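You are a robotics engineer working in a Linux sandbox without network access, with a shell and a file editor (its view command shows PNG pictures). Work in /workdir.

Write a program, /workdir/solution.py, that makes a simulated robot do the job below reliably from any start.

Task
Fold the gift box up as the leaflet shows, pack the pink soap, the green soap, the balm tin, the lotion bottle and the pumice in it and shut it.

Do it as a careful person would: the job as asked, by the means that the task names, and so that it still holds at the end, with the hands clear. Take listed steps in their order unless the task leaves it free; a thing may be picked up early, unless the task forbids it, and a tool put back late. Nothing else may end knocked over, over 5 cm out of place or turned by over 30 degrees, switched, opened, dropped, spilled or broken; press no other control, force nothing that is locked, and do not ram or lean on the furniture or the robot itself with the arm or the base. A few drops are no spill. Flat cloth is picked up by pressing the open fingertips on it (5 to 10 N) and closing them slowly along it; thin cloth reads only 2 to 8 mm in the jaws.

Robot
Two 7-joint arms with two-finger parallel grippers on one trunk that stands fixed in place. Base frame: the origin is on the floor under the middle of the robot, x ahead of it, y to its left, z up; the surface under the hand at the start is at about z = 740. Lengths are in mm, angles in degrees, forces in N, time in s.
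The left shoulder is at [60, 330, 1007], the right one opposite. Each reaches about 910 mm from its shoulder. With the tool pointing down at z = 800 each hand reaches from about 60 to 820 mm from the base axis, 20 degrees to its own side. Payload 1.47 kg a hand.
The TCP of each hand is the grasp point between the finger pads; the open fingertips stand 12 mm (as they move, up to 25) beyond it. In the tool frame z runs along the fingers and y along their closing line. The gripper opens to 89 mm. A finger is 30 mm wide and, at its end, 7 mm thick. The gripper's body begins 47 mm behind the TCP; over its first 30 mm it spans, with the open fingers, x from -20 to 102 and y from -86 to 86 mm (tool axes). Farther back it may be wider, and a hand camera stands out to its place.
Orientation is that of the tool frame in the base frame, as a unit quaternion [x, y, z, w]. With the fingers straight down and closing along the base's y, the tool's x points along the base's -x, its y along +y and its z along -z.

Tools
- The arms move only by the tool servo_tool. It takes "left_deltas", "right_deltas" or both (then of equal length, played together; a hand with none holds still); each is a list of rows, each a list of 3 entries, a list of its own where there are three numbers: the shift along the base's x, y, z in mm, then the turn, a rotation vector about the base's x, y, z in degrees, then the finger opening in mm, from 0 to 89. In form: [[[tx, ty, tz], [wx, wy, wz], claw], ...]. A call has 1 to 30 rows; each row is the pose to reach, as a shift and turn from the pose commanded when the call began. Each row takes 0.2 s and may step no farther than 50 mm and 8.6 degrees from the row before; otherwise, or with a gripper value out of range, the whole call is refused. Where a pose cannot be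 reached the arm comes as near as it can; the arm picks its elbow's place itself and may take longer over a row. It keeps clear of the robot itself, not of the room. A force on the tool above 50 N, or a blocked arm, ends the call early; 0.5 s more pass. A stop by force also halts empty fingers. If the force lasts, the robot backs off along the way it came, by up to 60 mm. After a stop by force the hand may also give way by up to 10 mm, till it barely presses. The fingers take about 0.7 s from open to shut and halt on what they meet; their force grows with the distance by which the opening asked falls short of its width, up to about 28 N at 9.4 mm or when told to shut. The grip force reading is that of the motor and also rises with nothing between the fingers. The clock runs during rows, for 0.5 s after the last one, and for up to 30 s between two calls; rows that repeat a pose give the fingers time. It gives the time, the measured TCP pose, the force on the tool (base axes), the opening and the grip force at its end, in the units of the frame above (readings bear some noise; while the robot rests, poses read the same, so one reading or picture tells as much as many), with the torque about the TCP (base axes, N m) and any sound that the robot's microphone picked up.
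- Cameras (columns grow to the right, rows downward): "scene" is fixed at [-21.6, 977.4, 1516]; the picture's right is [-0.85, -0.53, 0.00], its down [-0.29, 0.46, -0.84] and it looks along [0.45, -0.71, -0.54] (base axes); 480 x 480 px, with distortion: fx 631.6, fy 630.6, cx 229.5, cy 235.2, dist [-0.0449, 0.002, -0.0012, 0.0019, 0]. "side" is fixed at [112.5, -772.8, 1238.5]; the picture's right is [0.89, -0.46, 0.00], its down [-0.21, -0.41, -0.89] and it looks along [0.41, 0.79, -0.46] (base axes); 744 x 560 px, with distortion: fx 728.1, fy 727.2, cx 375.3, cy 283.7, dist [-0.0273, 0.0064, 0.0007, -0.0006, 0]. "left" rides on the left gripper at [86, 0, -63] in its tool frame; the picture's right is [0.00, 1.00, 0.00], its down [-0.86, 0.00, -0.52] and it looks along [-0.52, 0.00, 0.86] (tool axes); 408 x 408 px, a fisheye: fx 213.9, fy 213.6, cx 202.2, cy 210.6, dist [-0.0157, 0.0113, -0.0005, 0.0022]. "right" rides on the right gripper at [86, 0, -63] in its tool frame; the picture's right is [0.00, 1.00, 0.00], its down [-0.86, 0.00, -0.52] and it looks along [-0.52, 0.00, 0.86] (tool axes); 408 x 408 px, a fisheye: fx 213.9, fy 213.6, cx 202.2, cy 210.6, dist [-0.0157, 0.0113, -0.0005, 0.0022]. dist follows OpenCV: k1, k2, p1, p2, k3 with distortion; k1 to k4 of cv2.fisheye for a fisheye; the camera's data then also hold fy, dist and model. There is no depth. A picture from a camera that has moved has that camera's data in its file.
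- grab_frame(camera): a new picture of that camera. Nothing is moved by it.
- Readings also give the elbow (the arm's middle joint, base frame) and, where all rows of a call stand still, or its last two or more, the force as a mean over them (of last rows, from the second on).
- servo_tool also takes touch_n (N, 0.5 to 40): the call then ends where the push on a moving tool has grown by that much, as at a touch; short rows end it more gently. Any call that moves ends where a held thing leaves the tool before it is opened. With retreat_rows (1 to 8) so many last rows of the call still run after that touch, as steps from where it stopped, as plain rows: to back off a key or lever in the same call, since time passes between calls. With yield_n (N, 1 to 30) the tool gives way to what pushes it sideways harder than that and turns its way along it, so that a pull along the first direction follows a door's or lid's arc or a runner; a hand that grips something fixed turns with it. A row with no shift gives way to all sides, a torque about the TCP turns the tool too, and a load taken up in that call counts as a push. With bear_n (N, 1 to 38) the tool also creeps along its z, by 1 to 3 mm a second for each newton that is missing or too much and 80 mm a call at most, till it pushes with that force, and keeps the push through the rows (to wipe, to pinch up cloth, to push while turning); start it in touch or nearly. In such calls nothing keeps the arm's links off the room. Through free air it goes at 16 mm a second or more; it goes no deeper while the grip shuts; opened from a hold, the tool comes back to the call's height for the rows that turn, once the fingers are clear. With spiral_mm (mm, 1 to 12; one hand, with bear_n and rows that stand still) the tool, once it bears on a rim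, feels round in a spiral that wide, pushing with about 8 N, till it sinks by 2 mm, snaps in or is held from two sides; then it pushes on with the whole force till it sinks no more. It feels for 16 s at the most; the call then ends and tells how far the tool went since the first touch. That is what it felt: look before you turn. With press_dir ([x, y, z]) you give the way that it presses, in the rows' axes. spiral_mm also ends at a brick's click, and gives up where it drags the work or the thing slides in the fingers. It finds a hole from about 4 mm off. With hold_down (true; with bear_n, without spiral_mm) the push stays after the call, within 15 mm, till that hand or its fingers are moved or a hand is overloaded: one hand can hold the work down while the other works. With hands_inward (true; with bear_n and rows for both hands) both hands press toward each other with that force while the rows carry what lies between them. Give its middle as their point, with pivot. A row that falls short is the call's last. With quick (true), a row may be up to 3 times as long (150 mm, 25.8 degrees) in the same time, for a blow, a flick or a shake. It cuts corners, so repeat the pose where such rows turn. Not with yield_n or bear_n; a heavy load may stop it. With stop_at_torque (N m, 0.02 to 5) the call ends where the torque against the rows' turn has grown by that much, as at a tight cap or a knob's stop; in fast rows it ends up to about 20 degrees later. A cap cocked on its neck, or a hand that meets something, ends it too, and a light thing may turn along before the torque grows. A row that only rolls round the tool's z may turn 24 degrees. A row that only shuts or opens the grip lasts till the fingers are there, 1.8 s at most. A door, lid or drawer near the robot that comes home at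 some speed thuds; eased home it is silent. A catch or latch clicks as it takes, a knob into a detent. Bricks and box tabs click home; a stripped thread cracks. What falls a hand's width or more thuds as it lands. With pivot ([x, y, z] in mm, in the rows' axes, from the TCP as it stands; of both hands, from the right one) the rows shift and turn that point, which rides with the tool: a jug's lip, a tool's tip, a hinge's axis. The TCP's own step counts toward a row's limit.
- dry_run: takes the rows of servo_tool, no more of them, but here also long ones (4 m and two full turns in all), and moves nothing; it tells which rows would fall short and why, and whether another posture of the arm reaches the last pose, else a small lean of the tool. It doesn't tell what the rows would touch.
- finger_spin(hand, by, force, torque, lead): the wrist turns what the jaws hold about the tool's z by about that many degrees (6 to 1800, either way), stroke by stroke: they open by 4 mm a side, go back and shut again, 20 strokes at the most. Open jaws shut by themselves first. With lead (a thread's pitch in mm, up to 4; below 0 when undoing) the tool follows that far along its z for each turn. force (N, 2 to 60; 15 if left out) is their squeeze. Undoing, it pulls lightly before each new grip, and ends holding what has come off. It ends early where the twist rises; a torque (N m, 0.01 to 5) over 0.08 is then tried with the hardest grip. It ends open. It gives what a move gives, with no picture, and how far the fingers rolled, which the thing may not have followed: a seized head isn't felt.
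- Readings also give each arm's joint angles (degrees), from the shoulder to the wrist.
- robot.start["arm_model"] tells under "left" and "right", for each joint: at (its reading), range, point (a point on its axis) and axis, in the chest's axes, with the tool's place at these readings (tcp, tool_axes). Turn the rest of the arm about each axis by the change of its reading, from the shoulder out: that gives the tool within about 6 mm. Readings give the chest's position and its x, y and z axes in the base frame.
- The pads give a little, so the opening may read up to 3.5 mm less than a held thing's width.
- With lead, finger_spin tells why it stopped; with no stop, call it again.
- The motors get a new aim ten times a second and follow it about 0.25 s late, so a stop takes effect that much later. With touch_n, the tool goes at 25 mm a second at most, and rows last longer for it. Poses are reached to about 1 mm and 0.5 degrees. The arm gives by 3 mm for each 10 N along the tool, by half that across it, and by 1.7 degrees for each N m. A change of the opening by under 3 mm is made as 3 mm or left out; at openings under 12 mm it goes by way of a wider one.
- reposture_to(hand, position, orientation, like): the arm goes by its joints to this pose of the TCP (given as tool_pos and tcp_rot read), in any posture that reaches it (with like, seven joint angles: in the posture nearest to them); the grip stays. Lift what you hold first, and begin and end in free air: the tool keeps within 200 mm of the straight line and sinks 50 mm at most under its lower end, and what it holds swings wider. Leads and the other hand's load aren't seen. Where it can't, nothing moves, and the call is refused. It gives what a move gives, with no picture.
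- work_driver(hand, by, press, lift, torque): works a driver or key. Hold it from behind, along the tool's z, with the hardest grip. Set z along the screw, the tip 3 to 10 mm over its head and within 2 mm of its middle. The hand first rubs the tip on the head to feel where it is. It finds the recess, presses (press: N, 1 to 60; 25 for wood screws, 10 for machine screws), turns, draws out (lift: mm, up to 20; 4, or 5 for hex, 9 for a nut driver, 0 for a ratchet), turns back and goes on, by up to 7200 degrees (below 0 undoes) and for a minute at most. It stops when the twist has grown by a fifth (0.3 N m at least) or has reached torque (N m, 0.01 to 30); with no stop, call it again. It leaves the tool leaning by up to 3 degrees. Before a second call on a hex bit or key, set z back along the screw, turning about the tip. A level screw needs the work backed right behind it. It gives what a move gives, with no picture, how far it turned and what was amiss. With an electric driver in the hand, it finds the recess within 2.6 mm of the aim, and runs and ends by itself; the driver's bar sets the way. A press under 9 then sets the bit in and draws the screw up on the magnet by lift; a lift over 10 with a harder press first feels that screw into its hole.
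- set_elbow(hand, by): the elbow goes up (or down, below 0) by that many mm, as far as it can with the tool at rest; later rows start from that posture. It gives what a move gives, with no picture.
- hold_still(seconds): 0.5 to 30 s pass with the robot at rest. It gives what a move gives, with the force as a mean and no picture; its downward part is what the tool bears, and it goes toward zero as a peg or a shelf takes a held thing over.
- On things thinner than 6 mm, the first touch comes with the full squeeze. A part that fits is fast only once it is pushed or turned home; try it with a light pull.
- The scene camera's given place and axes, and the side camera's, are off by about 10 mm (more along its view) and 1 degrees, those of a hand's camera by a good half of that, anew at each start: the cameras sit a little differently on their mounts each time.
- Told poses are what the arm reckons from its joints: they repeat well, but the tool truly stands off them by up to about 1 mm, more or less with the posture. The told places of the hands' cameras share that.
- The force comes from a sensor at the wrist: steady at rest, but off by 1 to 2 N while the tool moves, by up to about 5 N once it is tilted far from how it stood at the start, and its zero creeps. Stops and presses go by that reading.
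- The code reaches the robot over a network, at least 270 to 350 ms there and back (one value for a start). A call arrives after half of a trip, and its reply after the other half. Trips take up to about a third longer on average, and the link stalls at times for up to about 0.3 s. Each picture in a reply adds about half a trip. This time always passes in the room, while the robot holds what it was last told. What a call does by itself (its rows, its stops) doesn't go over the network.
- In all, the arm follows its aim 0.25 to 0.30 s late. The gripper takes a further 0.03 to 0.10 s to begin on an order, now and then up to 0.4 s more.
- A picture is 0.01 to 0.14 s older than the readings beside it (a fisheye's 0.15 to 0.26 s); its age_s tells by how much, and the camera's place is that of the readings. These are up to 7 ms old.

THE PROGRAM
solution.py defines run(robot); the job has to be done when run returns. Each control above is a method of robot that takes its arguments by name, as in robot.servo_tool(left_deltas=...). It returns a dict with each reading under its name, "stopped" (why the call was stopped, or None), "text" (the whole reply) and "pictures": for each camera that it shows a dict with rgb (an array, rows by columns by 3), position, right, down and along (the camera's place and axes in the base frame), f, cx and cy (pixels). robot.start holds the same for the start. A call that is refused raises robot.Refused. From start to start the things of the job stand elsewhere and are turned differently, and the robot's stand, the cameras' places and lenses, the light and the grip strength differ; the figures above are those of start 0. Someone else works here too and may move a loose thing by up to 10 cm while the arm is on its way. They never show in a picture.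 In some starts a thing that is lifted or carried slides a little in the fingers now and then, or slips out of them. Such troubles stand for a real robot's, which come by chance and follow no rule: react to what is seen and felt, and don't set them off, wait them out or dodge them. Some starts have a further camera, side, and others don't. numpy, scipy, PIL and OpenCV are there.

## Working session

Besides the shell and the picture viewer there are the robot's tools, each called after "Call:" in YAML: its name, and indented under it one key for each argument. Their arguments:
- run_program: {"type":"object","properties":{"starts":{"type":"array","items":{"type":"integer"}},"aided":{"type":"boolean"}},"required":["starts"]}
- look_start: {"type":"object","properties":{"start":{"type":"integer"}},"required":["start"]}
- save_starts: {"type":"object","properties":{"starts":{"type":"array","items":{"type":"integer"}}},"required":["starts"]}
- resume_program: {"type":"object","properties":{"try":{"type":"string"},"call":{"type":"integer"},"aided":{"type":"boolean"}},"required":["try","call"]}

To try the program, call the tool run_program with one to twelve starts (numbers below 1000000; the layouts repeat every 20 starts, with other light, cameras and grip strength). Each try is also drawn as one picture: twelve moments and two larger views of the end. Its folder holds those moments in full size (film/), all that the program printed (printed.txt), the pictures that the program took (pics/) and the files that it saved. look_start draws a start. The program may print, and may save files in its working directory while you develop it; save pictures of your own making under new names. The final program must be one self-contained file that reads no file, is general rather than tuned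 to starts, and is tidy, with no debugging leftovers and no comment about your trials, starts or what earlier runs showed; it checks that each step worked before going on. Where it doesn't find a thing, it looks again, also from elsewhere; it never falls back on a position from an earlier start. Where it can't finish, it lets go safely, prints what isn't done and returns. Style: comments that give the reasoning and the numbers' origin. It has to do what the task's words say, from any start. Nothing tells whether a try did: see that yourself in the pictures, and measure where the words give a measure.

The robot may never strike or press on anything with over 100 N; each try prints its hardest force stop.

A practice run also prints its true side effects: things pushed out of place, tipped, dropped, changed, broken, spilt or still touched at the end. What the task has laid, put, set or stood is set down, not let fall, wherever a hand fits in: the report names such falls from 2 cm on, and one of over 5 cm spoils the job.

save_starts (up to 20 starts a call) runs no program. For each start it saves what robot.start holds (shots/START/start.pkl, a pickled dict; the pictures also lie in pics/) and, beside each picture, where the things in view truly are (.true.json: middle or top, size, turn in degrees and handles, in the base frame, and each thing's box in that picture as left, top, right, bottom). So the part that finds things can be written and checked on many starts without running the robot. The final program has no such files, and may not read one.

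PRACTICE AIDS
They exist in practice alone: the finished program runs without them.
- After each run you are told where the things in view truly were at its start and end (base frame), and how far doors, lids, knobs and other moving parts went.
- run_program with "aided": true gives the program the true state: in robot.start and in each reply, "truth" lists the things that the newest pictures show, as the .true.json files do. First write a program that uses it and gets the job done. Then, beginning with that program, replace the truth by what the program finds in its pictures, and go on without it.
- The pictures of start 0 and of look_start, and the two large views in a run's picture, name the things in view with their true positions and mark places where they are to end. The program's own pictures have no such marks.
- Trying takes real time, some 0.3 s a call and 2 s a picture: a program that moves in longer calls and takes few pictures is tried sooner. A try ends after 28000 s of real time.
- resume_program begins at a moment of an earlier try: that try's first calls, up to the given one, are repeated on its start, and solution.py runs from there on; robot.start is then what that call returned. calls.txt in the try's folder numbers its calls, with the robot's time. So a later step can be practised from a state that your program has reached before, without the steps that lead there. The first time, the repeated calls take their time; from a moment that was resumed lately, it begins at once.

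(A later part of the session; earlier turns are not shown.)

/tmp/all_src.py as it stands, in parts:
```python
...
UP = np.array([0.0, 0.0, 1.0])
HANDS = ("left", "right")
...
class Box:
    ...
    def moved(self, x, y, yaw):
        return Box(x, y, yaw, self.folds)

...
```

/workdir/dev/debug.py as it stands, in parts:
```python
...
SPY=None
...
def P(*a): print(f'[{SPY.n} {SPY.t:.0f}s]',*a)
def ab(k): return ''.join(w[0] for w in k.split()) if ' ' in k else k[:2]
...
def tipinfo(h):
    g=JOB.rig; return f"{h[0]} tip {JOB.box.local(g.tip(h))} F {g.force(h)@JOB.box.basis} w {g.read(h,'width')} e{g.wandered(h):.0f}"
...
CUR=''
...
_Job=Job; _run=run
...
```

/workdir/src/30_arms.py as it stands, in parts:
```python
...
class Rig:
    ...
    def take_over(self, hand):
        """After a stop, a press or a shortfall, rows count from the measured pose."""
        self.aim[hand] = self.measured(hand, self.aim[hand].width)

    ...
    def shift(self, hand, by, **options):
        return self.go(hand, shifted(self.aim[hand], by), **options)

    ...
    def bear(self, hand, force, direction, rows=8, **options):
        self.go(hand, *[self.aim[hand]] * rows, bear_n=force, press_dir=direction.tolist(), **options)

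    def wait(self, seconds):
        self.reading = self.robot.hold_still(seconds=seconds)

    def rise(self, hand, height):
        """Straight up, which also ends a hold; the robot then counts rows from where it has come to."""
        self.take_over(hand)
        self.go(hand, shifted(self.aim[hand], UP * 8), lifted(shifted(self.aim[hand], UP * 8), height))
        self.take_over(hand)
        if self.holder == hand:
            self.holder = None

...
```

View /workdir/runs/056_start29/film.png

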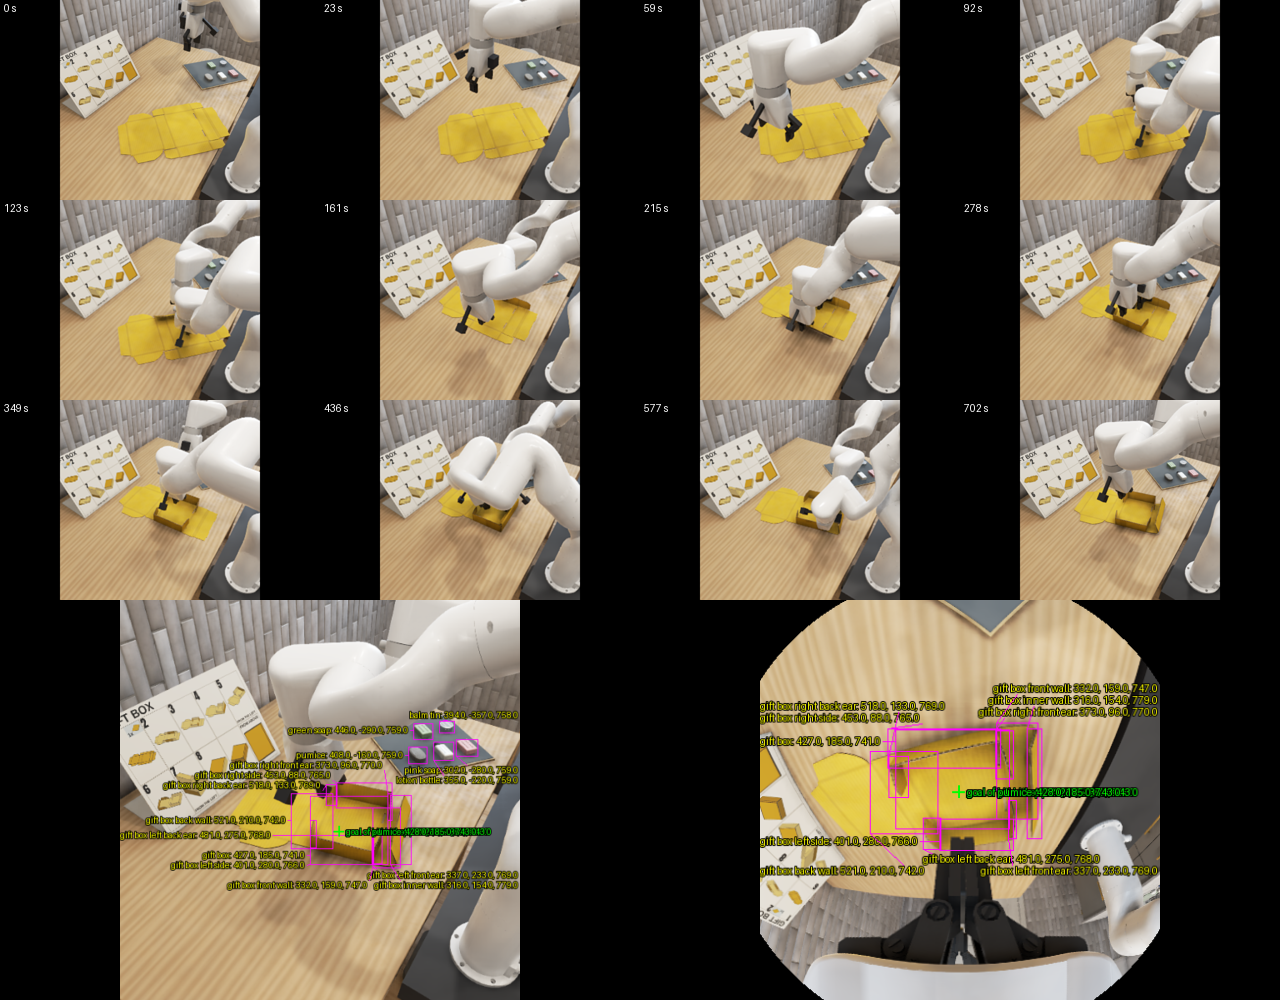

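```bash
cd /workdir; for r in runs/056_start{22,18,28,33,19,20,30} runs/053_start{16,11,14}; do echo "=== $r"; awk '/step front wall/{p=1} /group \[.flap/{p=0} p' $r/log.txt | awk '/tip \[ *2[2-7]\.[0-9]* +-(1[5-9]|2[0-9])\./{p=1} /step front|see2/{if($0~/see2/)print; p=0} p' | sed -e 's/ w 0.0 e[0-9]*//' -e 's/ [lr]be=[0-9]*//g' | cut -c1-150; done
```

```text
=== runs/056_start22
[207 447s]        r tip [ 24.4 -21.9  56. ] F [ 0.3 -1.2  1.7]  rs=80 rfe=88 fw=85 wt=6 iw=93 ls=80 lfe=88
[209 454s]        r tip [ 24.6 -46.4   8.3] F [-2.6  9.   2.3] ['touch_n'] rs=88 rfe=90 fw=91 wt=55 iw=123 ls=80 lfe=90
[210 456s]        r tip [ 25.6 -51.6   7.8] F [-2.9 12.8  0.8] ['bear_n'] rs=88 rfe=90 fw=91 wt=58 iw=121 ls=80 lfe=90
[211 460s]        r tip [ 25.7 -52.1   3.4] F [ 5.6  4.2 21.1] ['bear_n'] rs=88 rfe=90 fw=91 wt=58 iw=120 ls=80 lfe=90
[212 461s]        l tip [-3.7 43.1 60.8] F [-0.8  0.   0. ]  rs=88 rfe=90 fw=91 wt=58 iw=120 ls=80 lfe=90
[213 464s]        l tip [-77.2 -70.3  63.6] F [-0.8  0.4  0.4]  rs=88 rfe=90 fw=91 wt=58 iw=120 ls=88 lfe=90
[214 466s]        l tip [-77.1 -69.9  57.1] F [-1.2  0.5  1.3] ['touch_n'] rs=88 rfe=90 fw=91 wt=59 iw=120 ls=88 lfe=90
[215 469s]        l tip [-77.2 -69.6  55.2] F [-1.5 -2.9 13.1] ['bear_n'] rs=88 rfe=90 fw=90 wt=61 iw=118 ls=88 lfe=90
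[216 471s]        l tip [-77.4 -68.8  54. ] F [-2.8 -3.2 18.7] ['bear_n'] rs=88 rfe=90 fw=90 wt=73 iw=107 ls=88 lfe=90
   ~[217]  ['heard: click, click']
[217 474s]        l tip [-77.4 -68.3  52.9] F [-3.2 -6.  29.4] ['bear_n'] rs=89 rfe=90 fw=90 wt=82 iw=98 ls=89 lfe=90
[218 475s]        l tip [-77.4 -70.1  75.4] F [-0.6  0.4 -0.4]  rs=89 rfe=90 fw=90 wt=83 iw=97 ls=89 lfe=90
[219 476s]        r tip [ 24.8 -56.3   3.5] F [1.6 2.5 8.4]  rs=89 rfe=90 fw=90 wt=82 iw=97 ls=89 lfe=90
[220 477s]        r tip [ 23.9 -36.    7.9] F [-0.5 -0.3 -0.5]  rs=89 rfe=90 fw=90 wt=82 iw=97 ls=89 lfe=90
[229 496s]   see2 581/581 box [467.7 162. ] -75.6 err [-0.  -0.3] 0.4 fw=89/90 wt=80/82 iw=98/97 ls=89/89 lfe=90/90/80 rs=90/89 rfe=90/90/80
=== runs/056_start18
[210 450s]        r tip [ 24.5 -21.4  55.8] F [0.4 0.3 0.7]  fw=88 wt=6 rfe=89 rs=79 iw=90 lfe=88 ls=80
[211 455s]        r tip [ 23.  -20.4  36.3] F [0.1 1.2 3.1] ['touch_n'] fw=89 wt=16 rfe=90 rs=83 iw=109 lfe=90 ls=80
trying again: the inner wall is blocked
[211 455s]   at upset l tip [ 2.  51.9  9.5] F [-0.1  5.8 28. ] | r tip [ 23.  -20.4  36.3] F [0.1 1.2 3.1] w 0.0 e81
[214 461s]   parked left
[221 476s]   see2 487/494 box [467.1 201.9] -85.7 err [-1.1 -1.8] 0.3 fw=54/49 wt=3/6 iw=61/60 ls=86/82 lfe=82/83/82 rs=84/81 rfe=81/81/84
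[237 516s]        r tip [ 24.7 -22.6  56.1] F [0.9 0.1 1.1]  fw=87 wt=10 rfe=89 rs=79 iw=86 lfe=89 ls=80
[238 521s]        r tip [ 22.5 -22.6  35.6] F [1.3 1.5 2.6] ['touch_n'] fw=89 wt=17 rfe=90 rs=83 iw=109 lfe=90 ls=80
trying again: the inner wall is blocked
[238 521s]   at upset l tip [ 1.3 51.3  9.7] F [-0.3 -0.3 28.8] | r tip [ 22.5 -22.6  35.6] F [1.3 1.5 2.6] w 0.0 e69
[241 528s]   parked left
[248 542s]   see2 484/494 box [466.  202.5] -85.7 err [-0.6 -0.9] 0.3 fw=56/50 wt=3/7 iw=62/61 ls=87/82 lfe=82/84/82 rs=85/81 rfe=81/81/83
[264 584s]        r tip [ 24.4 -21.9  55.7] F [0.1 0.5 1.5]  fw=86 wt=11 rfe=92 rs=79 iw=86 lfe=89 ls=80
[266 590s]        r tip [ 23.2 -37.9  15.6] F [-4.8 17.3  6.8] ['touch_n'] fw=89 wt=45 rfe=89 rs=86 iw=115 lfe=89 ls=80
[267 593s]        r tip [ 25.9 -51.3   6.5] F [-4.6 15.1 -2.5] ['bear_n'] fw=91 wt=57 rfe=90 rs=88 iw=122 lfe=90 ls=80
[268 596s]        r tip [ 25.8 -51.1   3.5] F [ 8.2  6.  20.7] ['bear_n'] fw=91 wt=58 rfe=90 rs=88 iw=121 lfe=90 ls=80
[269 598s]        l tip [-1.1 44.3 61.2] F [-0.6 -0.   0. ]  fw=91 wt=58 rfe=90 rs=88 iw=120 lfe=90 ls=80
[270 602s]        l tip [-77.9 -68.2  63.6] F [-0.1  0.1  0.3]  fw=91 wt=58 rfe=90 rs=88 iw=120 lfe=90 ls=88
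[271 603s]        l tip [-77.6 -68.2  56.9] F [-0.8  0.1  0.8] ['touch_n'] fw=91 wt=58 rfe=90 rs=88 iw=120 lfe=90 ls=88
[272 606s]        l tip [-77.6 -68.3  55.2] F [-0.9 -2.5 11.8] ['bear_n'] fw=90 wt=60 rfe=90 rs=88 iw=119 lfe=90 ls=88
[273 608s]        l tip [-77.8 -67.5  54. ] F [-0.9 -4.  19.2] ['bear_n'] fw=90 wt=72 rfe=90 rs=88 iw=108 lfe=90 ls=88
   ~[274]  ['heard: click, click']
[274 611s]        l tip [-77.7 -67.3  52.4] F [-0.3 -4.9 29. ] ['bear_n'] fw=90 wt=83 rfe=90 rs=89 iw=97 lfe=90 ls=89
[275 612s]        l tip [-78.6 -68.8  75.1] F [0.  0.  0.2]  fw=90 wt=84 rfe=90 rs=89 iw=96 lfe=90 ls=89
[276 613s]        r tip [ 24.2 -56.5   3.7] F [1.2 4.4 8.6]  fw=90 wt=82 rfe=90 rs=89 iw=97 lfe=90 ls=89
[277 615s]        r tip [ 24.2 -36.4   7.1] F [-0.   1.1 -1. ]  fw=89 wt=82 rfe=90 rs=89 iw=97 lfe=90 ls=89
[282 623s]   jump left 0 off 61
[287 638s]   see2 555/556 box [458.4 202. ] -85.7 err [-1.2 -1.5] 0.3 fw=89/89 wt=80/82 iw=98/97 ls=90/89 lfe=90/90/82 rs=90/89 rfe=90/90/83
=== runs/056_start28
[215 461s]        r tip [ 24.8 -22.1  55.7] F [-0.7 -1.4  2.1]  rs=82 rfe=88 fw=82 wt=6 iw=96 ls=81 lfe=89
[217 468s]        r tip [ 26.9 -45.5   5. ] F [-2.9 10.2 -3.3] ['touch_n'] rs=88 rfe=90 fw=91 wt=42 iw=127 ls=81 lfe=90
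[218 470s]        r tip [ 27.5 -54.    3.9] F [-3.4 13.  -4.8] ['bear_n'] rs=88 rfe=90 fw=91 wt=55 iw=123 ls=81 lfe=90
[219 474s]        r tip [ 27.3 -54.4   3.4] F [ 8.   2.4 20.2] ['bear_n'] rs=88 rfe=90 fw=91 wt=57 iw=121 ls=81 lfe=90
[220 475s]        l tip [-4.8 42.4 63. ] F [-0.2 -0.   0.3]  rs=88 rfe=90 fw=91 wt=57 iw=121 ls=81 lfe=90
[221 479s]        l tip [-77.6 -70.6  64.1] F [-0.6  0.6  0.2]  rs=88 rfe=90 fw=91 wt=58 iw=121 ls=88 lfe=90
[222 481s]        l tip [-77.1 -70.4  57.5] F [-0.6  0.2  1. ] ['touch_n'] rs=88 rfe=90 fw=91 wt=58 iw=121 ls=88 lfe=90
[223 484s]        l tip [-77.4 -70.2  55.3] F [-0.4 -3.3 12.4] ['bear_n'] rs=88 rfe=90 fw=90 wt=60 iw=119 ls=88 lfe=90
[224 486s]        l tip [-77.7 -69.2  54.3] F [ 0.5 -4.7 19.3] ['bear_n'] rs=88 rfe=90 fw=90 wt=72 iw=108 ls=88 lfe=90
   ~[225]  ['heard: click, click']
[225 489s]        l tip [-77.6 -68.7  52.8] F [ 2.5 -7.6 31.6] ['bear_n'] rs=89 rfe=90 fw=90 wt=83 iw=97 ls=89 lfe=90
[226 490s]        l tip [-78.1 -70.9  75.6] F [-0.3  0.4  0. ]  rs=89 rfe=90 fw=90 wt=83 iw=97 ls=89 lfe=90
[227 492s]        r tip [ 25.3 -57.9   3.5] F [0.7 3.4 8.4]  rs=89 rfe=90 fw=90 wt=82 iw=97 ls=89 lfe=90
[228 493s]        r tip [ 25.5 -38.1   7.6] F [ 0.3 -0.2  0.1]  rs=89 rfe=90 fw=90 wt=82 iw=97 ls=89 lfe=90
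[233 500s]   jump left 0 off 91
[238 514s]   see2 588/588 box [421.2 222.1] -76.1 err [-1.1  0.5] -0.1 fw=87/90 wt=80/82 iw=98/97 ls=88/89 lfe=90/90/80 rs=90/89 rfe=90/90/79
=== runs/056_start33
[221 471s]        r tip [ 24.8 -22.8  55.4] F [ 0.2 -1.2  3. ]  ls=81 rs=81 fw=84 lfe=88 rfe=88 wt=8 iw=93
[223 478s]        r tip [ 25.8 -47.3   4.9] F [-1.8  9.  -1.7] ['touch_n'] ls=81 rs=87 fw=91 lfe=90 rfe=90 wt=49 iw=124
[224 480s]        r tip [ 27.1 -54.7   3.9] F [-3.5 13.5 -3.7] ['bear_n'] ls=81 rs=88 fw=91 lfe=90 rfe=90 wt=57 iw=122
[225 484s]        r tip [ 26.8 -54.8   3.5] F [ 7.4  4.7 19.2] ['bear_n'] ls=81 rs=88 fw=91 lfe=90 rfe=90 wt=58 iw=121
[226 485s]        l tip [-5.  41.2 62.9] F [-0.2  0.1  0.5]  ls=81 rs=88 fw=91 lfe=90 rfe=90 wt=58 iw=120
[227 489s]        l tip [-77.6 -69.6  63.5] F [-0.2  0.5 -0.1]  ls=88 rs=88 fw=91 lfe=90 rfe=90 wt=58 iw=120
[228 491s]        l tip [-77.5 -69.7  57.5] F [-0.6  0.2  0.6] ['touch_n'] ls=88 rs=88 fw=91 lfe=90 rfe=90 wt=58 iw=120
[229 493s]        l tip [-77.8 -69.4  55.3] F [ 0.4 -3.4 12.5] ['bear_n'] ls=88 rs=88 fw=90 lfe=90 rfe=90 wt=62 iw=116
[230 496s]        l tip [-77.5 -68.5  53.8] F [ 0.4 -4.  18. ] ['bear_n'] ls=89 rs=89 fw=90 lfe=90 rfe=90 wt=77 iw=103
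   ~[231]  ['heard: click, click']
[231 498s]        l tip [-77.7 -68.2  53. ] F [ 1.  -5.5 27.2] ['bear_n'] ls=89 rs=89 fw=90 lfe=90 rfe=90 wt=82 iw=98
[232 500s]        l tip [-77.6 -70.5  75.8] F [ 0.   0.4 -0.7]  ls=89 rs=89 fw=90 lfe=90 rfe=90 wt=82 iw=98
[233 501s]        r tip [ 24.4 -60.9   3.5] F [1.1 1.4 8.6]  ls=89 rs=89 fw=90 lfe=90 rfe=90 wt=81 iw=98
[234 503s]        r tip [ 23.7 -38.1  10.3] F [ 0.1 -0.3  0.7]  ls=89 rs=89 fw=90 lfe=90 rfe=90 wt=81 iw=98
[243 522s]   see2 578/579 box [417.3 222. ] -76.1 err [-1.8  0.8] -0.1 fw=87/90 wt=80/81 iw=98/98 ls=89/89 lfe=90/90/81 rs=90/89 rfe=90/90/80
=== runs/056_start19
[221 472s]        r tip [ 24.7 -21.9  55.9] F [ 0.3 -0.5  2.4]  rs=81 rfe=88 fw=82 wt=9 iw=92 ls=80 lfe=88
[223 479s]        r tip [ 26.2 -46.3   5.5] F [-2.3  9.7 -1.2] ['touch_n'] rs=88 rfe=90 fw=91 wt=52 iw=124 ls=80 lfe=90
[224 481s]        r tip [ 26.8 -51.4   5. ] F [-3.1 14.2 -2.3] ['bear_n'] rs=88 rfe=90 fw=91 wt=58 iw=122 ls=80 lfe=90
[225 485s]        r tip [ 26.6 -51.4   3.5] F [ 6.1  4.6 19.4] ['bear_n'] rs=88 rfe=90 fw=91 wt=58 iw=121 ls=80 lfe=90
[226 486s]        l tip [-4.7 43.2 61.1] F [-0.3 -0.5  0.2]  rs=88 rfe=90 fw=91 wt=58 iw=121 ls=80 lfe=90
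[227 490s]        l tip [-77.6 -71.   63.6] F [-0.1 -0.6  0.1]  rs=88 rfe=90 fw=91 wt=58 iw=121 ls=88 lfe=90
[228 491s]        l tip [-77.7 -70.9  57.4] F [-0.8 -0.4  1.1] ['touch_n'] rs=88 rfe=90 fw=91 wt=58 iw=120 ls=88 lfe=90
[229 494s]        l tip [-77.9 -70.6  55.4] F [-1.6 -3.9 12.2] ['bear_n'] rs=88 rfe=90 fw=90 wt=60 iw=119 ls=88 lfe=90
[230 496s]        l tip [-78.  -69.7  53.8] F [-1.6 -5.9 18.3] ['bear_n'] rs=89 rfe=90 fw=90 wt=76 iw=105 ls=89 lfe=90
   ~[231]  ['heard: click, click']
[231 499s]        l tip [-78.1 -69.   52.7] F [-1.7 -7.6 28.8] ['bear_n'] rs=89 rfe=90 fw=90 wt=82 iw=98 ls=89 lfe=90
[232 500s]        l tip [-77.3 -70.4  76. ] F [-0.3 -0.8 -0.2]  rs=89 rfe=90 fw=90 wt=82 iw=98 ls=89 lfe=90
[233 501s]        r tip [ 24.8 -55.5   3.4] F [0.9 3.7 8.9]  rs=89 rfe=90 fw=90 wt=81 iw=98 ls=89 lfe=90
[234 502s]        r tip [ 24.5 -35.2   6.7] F [-0.7  0.7  0.6]  rs=89 rfe=90 fw=90 wt=81 iw=98 ls=89 lfe=90
[243 520s]   see2 589/590 box [465.1 221. ] -76.6 err [-0.5 -1.8] 0.4 fw=90/90 wt=80/81 iw=98/98 ls=89/89 lfe=90/90/81 rs=90/89 rfe=90/90/83
=== runs/056_start20
[212 472s]        r tip [ 24.5 -21.7  55.8] F [ 0.1 -1.   2.1]  fw=85 wt=6 iw=93 rfe=88 rs=80 lfe=88 ls=80
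[214 479s]        r tip [ 26.1 -47.6   6.9] F [-1.8  9.1  0.6] ['touch_n'] fw=91 wt=55 iw=123 rfe=90 rs=88 lfe=90 ls=80
[215 482s]        r tip [ 27.  -53.    6.6] F [-3.1 13.1 -1.5] ['bear_n'] fw=91 wt=58 iw=121 rfe=90 rs=88 lfe=90 ls=80
[216 485s]        r tip [ 26.9 -52.7   3.8] F [ 4.3  1.8 20.6] ['bear_n'] fw=91 wt=58 iw=121 rfe=90 rs=88 lfe=90 ls=80
[217 486s]        l tip [-6.6 41.2 59.8] F [-0.4  0.2  0.4]  fw=91 wt=58 iw=120 rfe=90 rs=88 lfe=90 ls=80
[218 490s]        l tip [-77.  -70.3  64.1] F [ 0.  -0.4 -0.8]  fw=91 wt=58 iw=120 rfe=90 rs=88 lfe=90 ls=88
[219 492s]        l tip [-76.9 -69.9  57.2] F [-0.8  0.2  1.5] ['touch_n'] fw=91 wt=58 iw=120 rfe=90 rs=88 lfe=90 ls=88
[220 495s]        l tip [-77.4 -69.8  55.5] F [-1.7 -3.3 12.5] ['bear_n'] fw=90 wt=61 iw=118 rfe=90 rs=88 lfe=90 ls=88
[221 497s]        l tip [-77.  -68.9  53.8] F [-1.8 -3.4 17.7] ['bear_n'] fw=90 wt=77 iw=102 rfe=90 rs=89 lfe=90 ls=89
   ~[222]  ['heard: click, click']
[222 500s]        l tip [-77.2 -68.2  52.9] F [-3.2 -6.7 28.9] ['bear_n'] fw=90 wt=83 iw=98 rfe=90 rs=89 lfe=90 ls=89
[223 501s]        l tip [-77.6 -70.7  75.7] F [-0.2 -0.2 -0.2]  fw=90 wt=83 iw=97 rfe=90 rs=89 lfe=90 ls=89
[224 502s]        r tip [ 26.  -55.    3.6] F [1.1 3.  9. ]  fw=90 wt=82 iw=97 rfe=90 rs=89 lfe=90 ls=89
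[225 504s]        r tip [ 25.  -35.2   5.9] F [ 0.4  0.  -0.2]  fw=90 wt=82 iw=97 rfe=90 rs=89 lfe=90 ls=89
[230 511s]   jump left 0 off 70
[235 526s]   see2 566/571 box [499.9 240.6] -65.7 err [-0.6  0.2] -0.7 fw=88/90 wt=80/82 iw=98/97 ls=89/89 lfe=90/90/84 rs=90/89 rfe=90/90/80
=== runs/056_start30
[219 462s]        r tip [ 24.4 -22.1  56.1] F [-0.3 -1.1  2. ]  fw=88 wt=6 iw=90 rfe=89 lfe=88 rs=81 ls=80
[221 469s]        r tip [ 24.3 -38.6  21.9] F [-2.  15.3 15.5] ['touch_n'] fw=89 wt=43 iw=115 rfe=89 lfe=89 rs=86 ls=80
[222 471s]        r tip [ 25.9 -52.4   7.2] F [-4.  14.1 -0.8] ['bear_n'] fw=91 wt=58 iw=121 rfe=90 lfe=90 rs=88 ls=80
[223 475s]        r tip [ 26.3 -52.2   4. ] F [ 4.2  2.1 19.9] ['bear_n'] fw=91 wt=58 iw=121 rfe=90 lfe=90 rs=88 ls=80
[224 476s]        l tip [-5.5 41.1 56.4] F [ 0.2 -0.1 -0.1]  fw=91 wt=58 iw=120 rfe=90 lfe=90 rs=88 ls=80
[225 480s]        l tip [-78.1 -69.4  64. ] F [ 0.  -0.2  0.1]  fw=91 wt=58 iw=120 rfe=90 lfe=90 rs=88 ls=88
[226 482s]        l tip [-77.7 -69.3  57.7] F [ 0.3 -0.1  0.7] ['touch_n'] fw=91 wt=58 iw=120 rfe=90 lfe=90 rs=88 ls=88
[227 484s]        l tip [-77.3 -68.7  55.8] F [-1.9 -3.4 11.5] ['bear_n'] fw=90 wt=61 iw=118 rfe=90 lfe=90 rs=88 ls=88
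[228 487s]        l tip [-77.6 -67.9  54.3] F [-2.  -4.4 19. ] ['bear_n'] fw=90 wt=74 iw=106 rfe=90 lfe=90 rs=89 ls=89
   ~[229]  ['heard: click, click']
[229 489s]        l tip [-77.6 -67.   53.1] F [-3.6 -7.7 29. ] ['bear_n'] fw=90 wt=83 iw=98 rfe=90 lfe=90 rs=89 ls=89
[230 490s]        l tip [-78.  -69.   74.7] F [-0.2 -0.3  0.7]  fw=90 wt=82 iw=97 rfe=90 lfe=90 rs=89 ls=89
[231 492s]        r tip [ 25.  -54.9   3.8] F [0.2 4.3 9.2]  fw=90 wt=82 iw=97 rfe=90 lfe=90 rs=89 ls=89
[232 494s]        r tip [ 24.8 -35.    6.7] F [-0.5  0.2 -0.3]  fw=90 wt=82 iw=97 rfe=90 lfe=90 rs=89 ls=89
[237 501s]   jump left 0 off 66
[242 514s]   see2 572/572 box [574.6 182.3] -76.3 err [-0.2  0.7] -0.3 fw=89/90 wt=80/82 iw=98/97 ls=88/89 lfe=90/90/81 rs=90/89 rfe=90/90/79
=== runs/053_start16
[222 462s]        r tip [ 25.  -21.5  55.4] F [-0.5 -0.9  2.1] w 0.0  fw=86 rfe=89 wt=7 iw=91 rs=80 lfe=88 ls=80
[223 468s]        r tip [ 21.6 -19.5  31.1] F [0.4 1.  3.5] w 0.0 ['touch_n'] fw=89 rfe=90 wt=21 iw=111 rs=84 lfe=90 ls=80
trying again: the inner wall is blocked
[223 468s]   at upset l tip [-0.3 53.8  9.6] F [ 0.1  4.9 29.6] w 0.0 | r tip [ 21.6 -19.5  31.1] F [0.4 1.  3.5] w 0.0
[226 474s]   parked left
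[233 489s]   see2 476/490 box [473.9  84.3] -96.6 err [-0.3 -0.1] 0.4 fw=55/49 wt=3/9 iw=62/62 ls=84/82 lfe=81/83/82 rs=87/82 rfe=81/82/81
[253 537s]        r tip [ 23.7 -22.   56.4] F [ 0.3 -0.6  2.3] w 0.0  fw=82 rfe=88 wt=13 iw=87 rs=80 lfe=89 ls=80
[255 544s]        r tip [ 23.9 -45.6   5.4] F [-3.8 11.6 -3.7] w 0.0 ['touch_n'] fw=91 rfe=90 wt=49 iw=125 rs=88 lfe=90 ls=80
[256 546s]        r tip [ 24.5 -50.5   4.3] F [-3.7 13.9 -4.5] w 0.0 ['bear_n'] fw=91 rfe=90 wt=57 iw=122 rs=88 lfe=90 ls=80
[257 550s]        r tip [ 24.3 -50.5   3.5] F [ 7.   7.5 19.6] w 0.0 ['bear_n'] fw=91 rfe=90 wt=58 iw=121 rs=88 lfe=90 ls=80
[258 551s]        l tip [-2.4 44.5 59.7] F [-0.2  0.1  0. ] w 0.0  fw=91 rfe=90 wt=58 iw=121 rs=88 lfe=90 ls=80
[259 554s]        l tip [-77.6 -70.2  63.6] F [ 0.4 -0.3 -0.2] w 0.0  fw=91 rfe=90 wt=58 iw=121 rs=88 lfe=90 ls=88
[260 556s]        l tip [-77.5 -69.3  56.9] F [-0.4 -0.3  1.4] w 0.0 ['touch_n'] fw=91 rfe=90 wt=58 iw=120 rs=88 lfe=90 ls=88
[261 558s]        l tip [-77.9 -69.3  55.6] F [-0.9 -3.4 12.4] w 0.0 ['bear_n'] fw=90 rfe=90 wt=60 iw=119 rs=88 lfe=90 ls=88
[262 561s]        l tip [-77.9 -68.8  54.4] F [-1.4 -4.5 18.8] w 0.0 ['bear_n'] fw=90 rfe=90 wt=71 iw=109 rs=88 lfe=90 ls=88
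   ~[263]  ['heard: click, click']
[263 563s]        l tip [-77.9 -68.   53.1] F [-3.3 -7.5 30.2] w 0.0 ['bear_n'] fw=90 rfe=90 wt=82 iw=98 rs=89 lfe=90 ls=89
[264 565s]        l tip [-77.6 -70.3  75.2] F [-0.2 -0.2  0.2] w 0.0  fw=90 rfe=90 wt=82 iw=98 rs=89 lfe=90 ls=89
[265 566s]        r tip [ 22.3 -56.8   3.5] F [0.1 2.7 7.9] w 0.0  fw=90 rfe=90 wt=81 iw=98 rs=89 lfe=90 ls=89
[266 567s]        r tip [ 23.4 -36.1   8.7] F [-0.6 -0.5  0.4] w 0.0  fw=90 rfe=90 wt=81 iw=98 rs=89 lfe=90 ls=89
[275 586s]   see2 566/567 box [464.7  85.1] -96.7 err [-0.1 -0.3] 0.3 fw=89/90 wt=80/81 iw=98/98 ls=90/89 lfe=90/90/82 rs=89/89 rfe=90/90/81
=== runs/053_start11
[245 507s]        r tip [ 25.7 -20.9  56.2] F [ 0.2 -0.9  2.6] w 0.0  rs=80 fw=86 rfe=89 wt=7 iw=91 ls=81 lfe=88
[247 514s]        r tip [ 25.8 -47.1   7.4] F [-2.3  8.   2.2] w 0.0 ['touch_n'] rs=88 fw=91 rfe=90 wt=55 iw=123 ls=81 lfe=90
[248 516s]        r tip [ 27.5 -52.1   7.2] F [-3.9 13.4  0.6] w 0.0 ['bear_n'] rs=88 fw=91 rfe=90 wt=58 iw=121 ls=81 lfe=90
[249 520s]        r tip [ 27.  -52.1   3.8] F [ 6.6  4.6 19.4] w 0.0 ['bear_n'] rs=88 fw=91 rfe=90 wt=58 iw=120 ls=81 lfe=90
[250 521s]        l tip [-1.9 40.9 61. ] F [ 0.9  0.2 -0.4] w 0.0  rs=88 fw=91 rfe=90 wt=58 iw=120 ls=81 lfe=90
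[251 524s]        l tip [-77.7 -70.1  64.2] F [ 0.6  0.4 -0.3] w 0.0  rs=88 fw=91 rfe=90 wt=58 iw=120 ls=88 lfe=90
[252 526s]        l tip [-77.7 -69.6  57.2] F [0.2 0.1 1. ] w 0.0 ['touch_n'] rs=88 fw=91 rfe=90 wt=59 iw=120 ls=88 lfe=90
[253 528s]        l tip [-77.8 -69.7  55.5] F [-0.3 -3.  13. ] w 0.0 ['bear_n'] rs=88 fw=90 rfe=90 wt=60 iw=119 ls=88 lfe=90
[254 531s]        l tip [-77.8 -69.2  54.2] F [ 0.5 -3.2 18.4] w 0.0 ['bear_n'] rs=88 fw=90 rfe=90 wt=72 iw=107 ls=88 lfe=90
   ~[255]  ['heard: click, click']
[255 533s]        l tip [-78.1 -68.6  52.9] F [ 0.6 -5.6 29.3] w 0.0 ['bear_n'] rs=89 fw=90 rfe=90 wt=83 iw=97 ls=89 lfe=90
[256 534s]        l tip [-78.5 -69.7  75.4] F [ 0.5  0.3 -0.2] w 0.0  rs=89 fw=90 rfe=90 wt=83 iw=97 ls=89 lfe=90
[257 536s]        r tip [ 25.4 -55.9   4.2] F [1.6 3.4 9.4] w 0.0  rs=89 fw=89 rfe=90 wt=82 iw=97 ls=89 lfe=90
[258 538s]        r tip [ 24.9 -35.1   7.8] F [ 0.2 -0.1  0.4] w 0.0  rs=89 fw=89 rfe=90 wt=82 iw=97 ls=89 lfe=90
[267 556s]   see2 564/567 box [467.6 260.1] -76.0 err [1.  0.4] -0.0 fw=87/89 wt=80/82 iw=98/97 ls=90/89 lfe=90/90/80 rs=89/89 rfe=90/90/81
=== runs/053_start14
[244 511s]        r tip [ 24.8 -21.1  56.2] F [ 0.4 -1.2  2.7] w 0.0  fw=86 wt=6 iw=92 lfe=89 rfe=95 ls=82 rs=79
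[246 518s]        r tip [ 25.5 -48.    5.6] F [-2.4  8.3 -1.6] w 0.0 ['touch_n'] fw=91 wt=51 iw=124 lfe=90 rfe=90 ls=82 rs=87
[247 521s]        r tip [ 26.8 -55.5   4.8] F [-3.3 13.5 -4.5] w 0.0 ['bear_n'] fw=91 wt=57 iw=122 lfe=90 rfe=90 ls=82 rs=88
[248 524s]        r tip [ 26.4 -54.9   3.5] F [ 5.4  2.2 21.3] w 0.0 ['bear_n'] fw=91 wt=58 iw=121 lfe=90 rfe=90 ls=82 rs=88
[249 526s]        l tip [-4.2 44.  59.9] F [-0.9 -0.4  0.2] w 0.0  fw=91 wt=58 iw=121 lfe=90 rfe=90 ls=82 rs=88
[250 530s]        l tip [-77.2 -69.9  64.3] F [-1.6 -0.5  1.3] w 0.0  fw=91 wt=58 iw=121 lfe=90 rfe=90 ls=88 rs=88
[251 531s]        l tip [-77.8 -69.7  57.6] F [-1.9 -0.4  2.3] w 0.0 ['touch_n'] fw=91 wt=58 iw=120 lfe=90 rfe=90 ls=88 rs=88
[252 534s]        l tip [-77.7 -69.6  55.8] F [-3.4 -2.6 11.1] w 0.0 ['bear_n'] fw=90 wt=60 iw=119 lfe=90 rfe=90 ls=88 rs=88
[253 536s]        l tip [-77.9 -69.   54.7] F [-5.6 -4.1 19.8] w 0.0 ['bear_n'] fw=90 wt=70 iw=109 lfe=90 rfe=90 ls=88 rs=88
   ~[254]  ['heard: click, click']
[254 538s]        l tip [-77.9 -68.5  53.4] F [-4.  -5.2 29.5] w 0.0 ['bear_n'] fw=90 wt=81 iw=100 lfe=90 rfe=90 ls=89 rs=89
[255 540s]        l tip [-77.8 -69.5  75.2] F [-1.2 -0.4  1. ] w 0.0  fw=90 wt=81 iw=99 lfe=90 rfe=90 ls=89 rs=89
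[256 541s]        r tip [ 25.2 -58.9   3.4] F [1.1 2.4 7.7] w 0.0  fw=90 wt=80 iw=99 lfe=90 rfe=90 ls=89 rs=89
[257 542s]        r tip [ 25.6 -38.    8. ] F [ 0.1 -0.1  0.2] w 0.0  fw=90 wt=80 iw=99 lfe=90 rfe=90 ls=89 rs=89
[266 560s]   see2 579/579 box [470.6 156.2] -75.4 err [0.2 1.6] -0.4 fw=89/90 wt=80/80 iw=98/99 ls=89/89 lfe=90/90/79 rs=90/89 rfe=90/90/80
```

```bash
cd /workdir; cat dev/mk.py; ls runs/056_start29/state* runs/056_start18/state*; grep -n "group \['front wall" -A4 runs/056_start18/log.txt | head; cat > dev/x3.py <<'E'
def go_on(job):
    global CUR; CUR='x'
    g=job.rig; box=job.box=job.box.moved(424.6,178.8,-86.2); SPY.n=218
    for h in HANDS: g.take_over(h); g.aim[h]=g.aim[h]._replace(width=0)
    def pr(t): P(t,{ab(k):SPY.T[k]['now'] for k in ('front wall','wall top','inner wall','left side','right side','left front ear','right front ear') if k in SPY.T},tipinfo('left'),tipinfo('right'))
    pr('start')
    g.bear('left',30,-UP,hold_down=True); pr('left hold')
    g.rise('right',0); pr('right up')
    g.shift('right',6*box.Y); pr('right back')
    g.wait(1); pr('wait')
    g.bear('right',15,-box.Y); pr('right push')
    g.shift('right',6*box.Y); pr('right back')
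    g.bear('left',37,-UP); pr('left 37')
    g.rise('left',85); pr('left up')
_Job.go_on=go_on
E
python3 dev/mk.py resume=runs/056_start29/state_167.pkl extra=dev/x3.py
```

```text
"""mk.py [final] [resume=state.pkl] [stop=groups left] [v=name,name]"""
import sys,glob,base64,py_compile
a=dict(x.split('=',1) if '=' in x else (x,1) for x in sys.argv[1:])
src=''.join(open(f).read() for f in sorted(glob.glob('/workdir/src/[0-9]*.py')))
if 'final' not in a:
    import pickle; src+='ARM_MODEL='+repr(pickle.load(open('/workdir/shots/5/start.pkl','rb'))['arm_model'])
    src+=f"\nMAX_TRIES={a.get('tries',9)}\nSTOP_AT={a.get('stop')}\nVERBOSE={a['v'].split(',') if 'v' in a else []}\n"+open('/workdir/dev/debug.py').read()
    if 'extra' in a: src+=open(a['extra']).read()
    src+=f"\nRESUME={base64.b64encode(open(a['resume'],'rb').read()) if 'resume' in a else None}\n"
open('/workdir/solution.py','w').write(src); py_compile.compile('/workdir/solution.py',doraise=True); print(len(src.splitlines()),'lines')
runs/056_start18/state_030.pkl
runs/056_start18/state_070.pkl
runs/056_start18/state_085.pkl
runs/056_start18/state_135.pkl
runs/056_start18/state_168.pkl
runs/056_start18/state_221.pkl
runs/056_start18/state_248.pkl
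runs/056_start18/state_287.pkl
runs/056_start18/state_300.pkl
runs/056_start18/state_364.pkl
runs/056_start18/state_404.pkl
runs/056_start18/state_430.pkl
runs/056_start18/state_449.pkl
runs/056_start18/state_467.pkl
runs/056_start18/state_485.pkl
runs/056_start18/state_503.pkl
runs/056_start18/state_521.pkl
runs/056_start18/state_533.pkl
runs/056_start29/state_030.pkl
runs/056_start29/state_065.pkl
runs/056_start29/state_079.pkl
runs/056_start29/state_134.pkl
runs/056_start29/state_167.pkl
runs/056_start29/state_244.pkl
runs/056_start29/state_285.pkl
runs/056_start29/state_305.pkl
runs/056_start29/state_325.pkl
132:[168 370s] == group ['front wall']
133-[168 370s]   spare 14
134-[168 370s]   carry_out
135-[169 373s]   jump left 30 off 119
136-[174 384s]   hold l tip [ 0.  47.6  9.9] F [ 0.1 -0.7 27.4] w 0.0 e132
1721 lines
```

Call:
resume_program:
  try: "056_start29"
  call: 218
  aided: true

```text
start 29: the program ran to its end; ended at 473 s after 8 calls; force stops 0; side effects: gift box is still touched; gift box inner is still touched; picture: runs/057_start29/film.png
truly, at the start (base frame, mm): gift box middle [348.0, 236.0, 741.0], turned -42.0 degrees; pink soap middle [302.0, -280.0, 759.0], turned -38.0 degrees; gift box inside top [349.0, 237.0, 743.0], turned -42.0 degrees; green soap middle [446.0, -290.0, 759.0], turned -38.0 degrees; balm tin middle [394.0, -357.0, 758.0], turned -38.0 degrees; lotion bottle middle [355.0, -220.0, 759.0], turned -38.0 degrees; pumice middle [408.0, -160.0, 759.0], turned -38.0 degrees; gift box right front ear middle [370.0, 81.0, 741.0], turned to -0.0 degrees (shut 90.0, open 0.0); gift box right side middle [437.0, 155.0, 741.0], turned to 0.0 degrees (shut 90.0, open 0.0); gift box fittings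 board middle [412.0, -252.0, 744.0], turned -38.0 degrees; gift box right back ear middle [503.0, 227.0, 741.0], turned to 0.0 degrees (shut 90.0, open 0.0); gift box front wall middle [282.0, 163.0, 741.0], turned to -0.0 degrees (shut 90.0, open 0.0); gift box wall top middle [264.0, 143.0, 741.0], turned to -0.0 degrees (shut 90.0, open 0.0); gift box inner wall middle [245.0, 123.0, 741.0], turned to -0.0 degrees (shut 90.0, open 0.0); gift box back wall middle [414.0, 309.0, 741.0], turned to -0.0 degrees (shut 90.0, open 0.0); gift box right lid wing middle [561.0, 305.0, 741.0], turned to 0.0 degrees (shut 90.0, open 0.0)
truly, at the end (base frame, mm): gift box middle [409.0, 173.0, 741.0], turned -95.0 degrees; pink soap middle [302.0, -280.0, 759.0], turned -38.0 degrees; gift box inside top [410.0, 173.0, 743.0], turned -95.0 degrees; green soap middle [446.0, -290.0, 759.0], turned -38.0 degrees; balm tin middle [394.0, -357.0, 758.0], turned -38.0 degrees; lotion bottle middle [355.0, -220.0, 759.0], turned -38.0 degrees; pumice middle [408.0, -160.0, 759.0], turned -38.0 degrees; gift box inner wall middle [342.0, 178.0, 768.0], turned to 109.3 degrees (shut 90.0, open 0.0); gift box front wall middle [335.0, 179.0, 766.0], turned to 89.8 degrees (shut 90.0, open 0.0); gift box wall top middle [338.0, 179.0, 791.0], turned to 68.7 degrees (shut 90.0, open 0.0); gift box right front ear middle [333.0, 111.0, 766.0], turned to 89.6 degrees (shut 90.0, open 0.0); gift box left front ear middle [343.0, 246.0, 766.0], turned to 89.6 degrees (shut 90.0, open 0.0); gift box right side middle [401.0, 76.0, 766.0], turned to 88.3 degrees (shut 90.0, open 0.0); gift box left side middle [416.0, 270.0, 766.0], turned to 88.3 degrees (shut 90.0, open 0.0); gift box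 right back ear middle [478.0, 97.0, 766.0], turned to 81.0 degrees (shut 90.0, open 0.0); gift box back wall middle [507.0, 165.0, 741.0], turned to 0.0 degrees (shut 90.0, open 0.0)
truly, parts that move: gift box right front ear turns from 90 (shut) to 0 (open) degrees: -0 at the start, -8.1 to 155.9 on the way, 89.6 at the end; gift box right side turns from 90 (shut) to 0 (open) degrees: 0 at the start, 0 to 138.4 on the way, 88.3 at the end; gift box right back ear turns from 90 (shut) to 0 (open) degrees: 0 at the start, -8.1 to 155.8 on the way, 81 at the end; gift box front wall turns from 90 (shut) to 0 (open) degrees: -0 at the start, -0 to 90.7 on the way, 89.8 at the end; gift box wall top turns from 90 (shut) to 0 (open) degrees: -0 at the start, -0 to 68.8 on the way, 68.7 at the end; gift box inner wall turns from 90 (shut) to 0 (open) degrees: -0 at the start, -0 to 123.8 on the way, 109.3 at the end; gift box back wall turns from 90 (shut) to 0 (open) degrees: -0 at the start, -0.2 to 0.3 on the way, 0 at the end; gift box right lid wing turns from 90 (shut) to 0 (open) degrees: 0 at the start, 0 to 0 on the way, 0 at the end
```

```bash
cd /workdir; cat runs/057*/log.txt | cut -c1-260
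```

```text
[218 459s] start {'fw': 90.6, 'wt': 68.7, 'iw': 109.2, 'ls': 88.3, 'rs': 88.3, 'lfe': 90.1, 'rfe': 90.1} l tip [-78.  -68.5  54. ] F [-0.1 -8.7 36.5] w 0.0 e212 r tip [ 22.3 -54.8   3.4] F [ 3.3  5.4 19.2] w 0.0 e190
[219 462s] left hold {'fw': 90.6, 'wt': 68.7, 'iw': 109.2, 'ls': 88.3, 'rs': 88.3, 'lfe': 90.1, 'rfe': 90.1} l tip [-78.1 -68.4  54.1] F [-0.4 -7.  30.1] w 0.0 e212 r tip [ 22.3 -54.9   3.4] F [ 3.4  5.5 19.1] w 0.0 e190
[220 463s] right up {'fw': 90.6, 'wt': 68.7, 'iw': 109.2, 'ls': 88.3, 'rs': 88.3, 'lfe': 90.1, 'rfe': 90.1} l tip [-78.1 -68.4  54.1] F [-0.1 -7.1 30.6] w 0.0 e212 r tip [ 22.4 -55.4   3.4] F [-3.5  7.6  4.7] w 0.0 e189
[221 464s] right back {'fw': 90.6, 'wt': 68.7, 'iw': 109.2, 'ls': 88.3, 'rs': 88.3, 'lfe': 90.1, 'rfe': 90.1} l tip [-78.  -68.4  54.1] F [ 0.1 -6.7 30. ] w 0.0 e212 r tip [ 22.4 -55.6   3.4] F [-1.2 -0.4  6.7] w 0.0 e188
[222 466s] wait {'fw': 90.6, 'wt': 68.7, 'iw': 109.2, 'ls': 88.3, 'rs': 88.3, 'lfe': 90.1, 'rfe': 90.1} l tip [-78.  -68.2  54.1] F [ 0.3 -6.3 30. ] w 0.0 e212 r tip [ 22.4 -55.5   3.4] F [-1.1 -0.2  6.8] w 0.0 e188
[223 468s] right push {'fw': 90.5, 'wt': 68.8, 'iw': 109.2, 'ls': 88.3, 'rs': 88.3, 'lfe': 90.1, 'rfe': 90.1} l tip [-77.7 -68.2  54.1] F [ 1.1 -6.2 30.1] w 0.0 e211 r tip [ 22.8 -68.6   3.4] F [-2.6  8.5  6.5] w 0.0 e191
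[224 470s] right back {'fw': 90.5, 'wt': 68.7, 'iw': 109.3, 'ls': 88.3, 'rs': 88.3, 'lfe': 90.1, 'rfe': 90.1} l tip [-77.7 -68.2  54.1] F [ 1.2 -5.9 29.8] w 0.0 e211 r tip [ 22.7 -68.8   3.3] F [0.1 0.3 7.8] w 0.0 e189
[225 472s] left 37 {'fw': 90.5, 'wt': 68.7, 'iw': 109.3, 'ls': 88.3, 'rs': 88.3, 'lfe': 90.1, 'rfe': 90.1} l tip [-77.8 -68.   54. ] F [ 2.3 -5.7 35.7] w 0.0 e213 r tip [ 22.6 -68.8   3.3] F [-0.3  0.8  7.9] w 0.0 e189
[226 473s] left up {'fw': 89.8, 'wt': 68.8, 'iw': 109.2, 'ls': 88.3, 'rs': 88.3, 'lfe': 89.6, 'rfe': 89.6} l tip [-78.  -69.9  74. ] F [ 0.5 -0.3  0. ] w 0.0 e212 r tip [ 22.7 -68.8   3.3] F [0.7 0.1 8.7] w 0.0 e189
[226 473s] end
```

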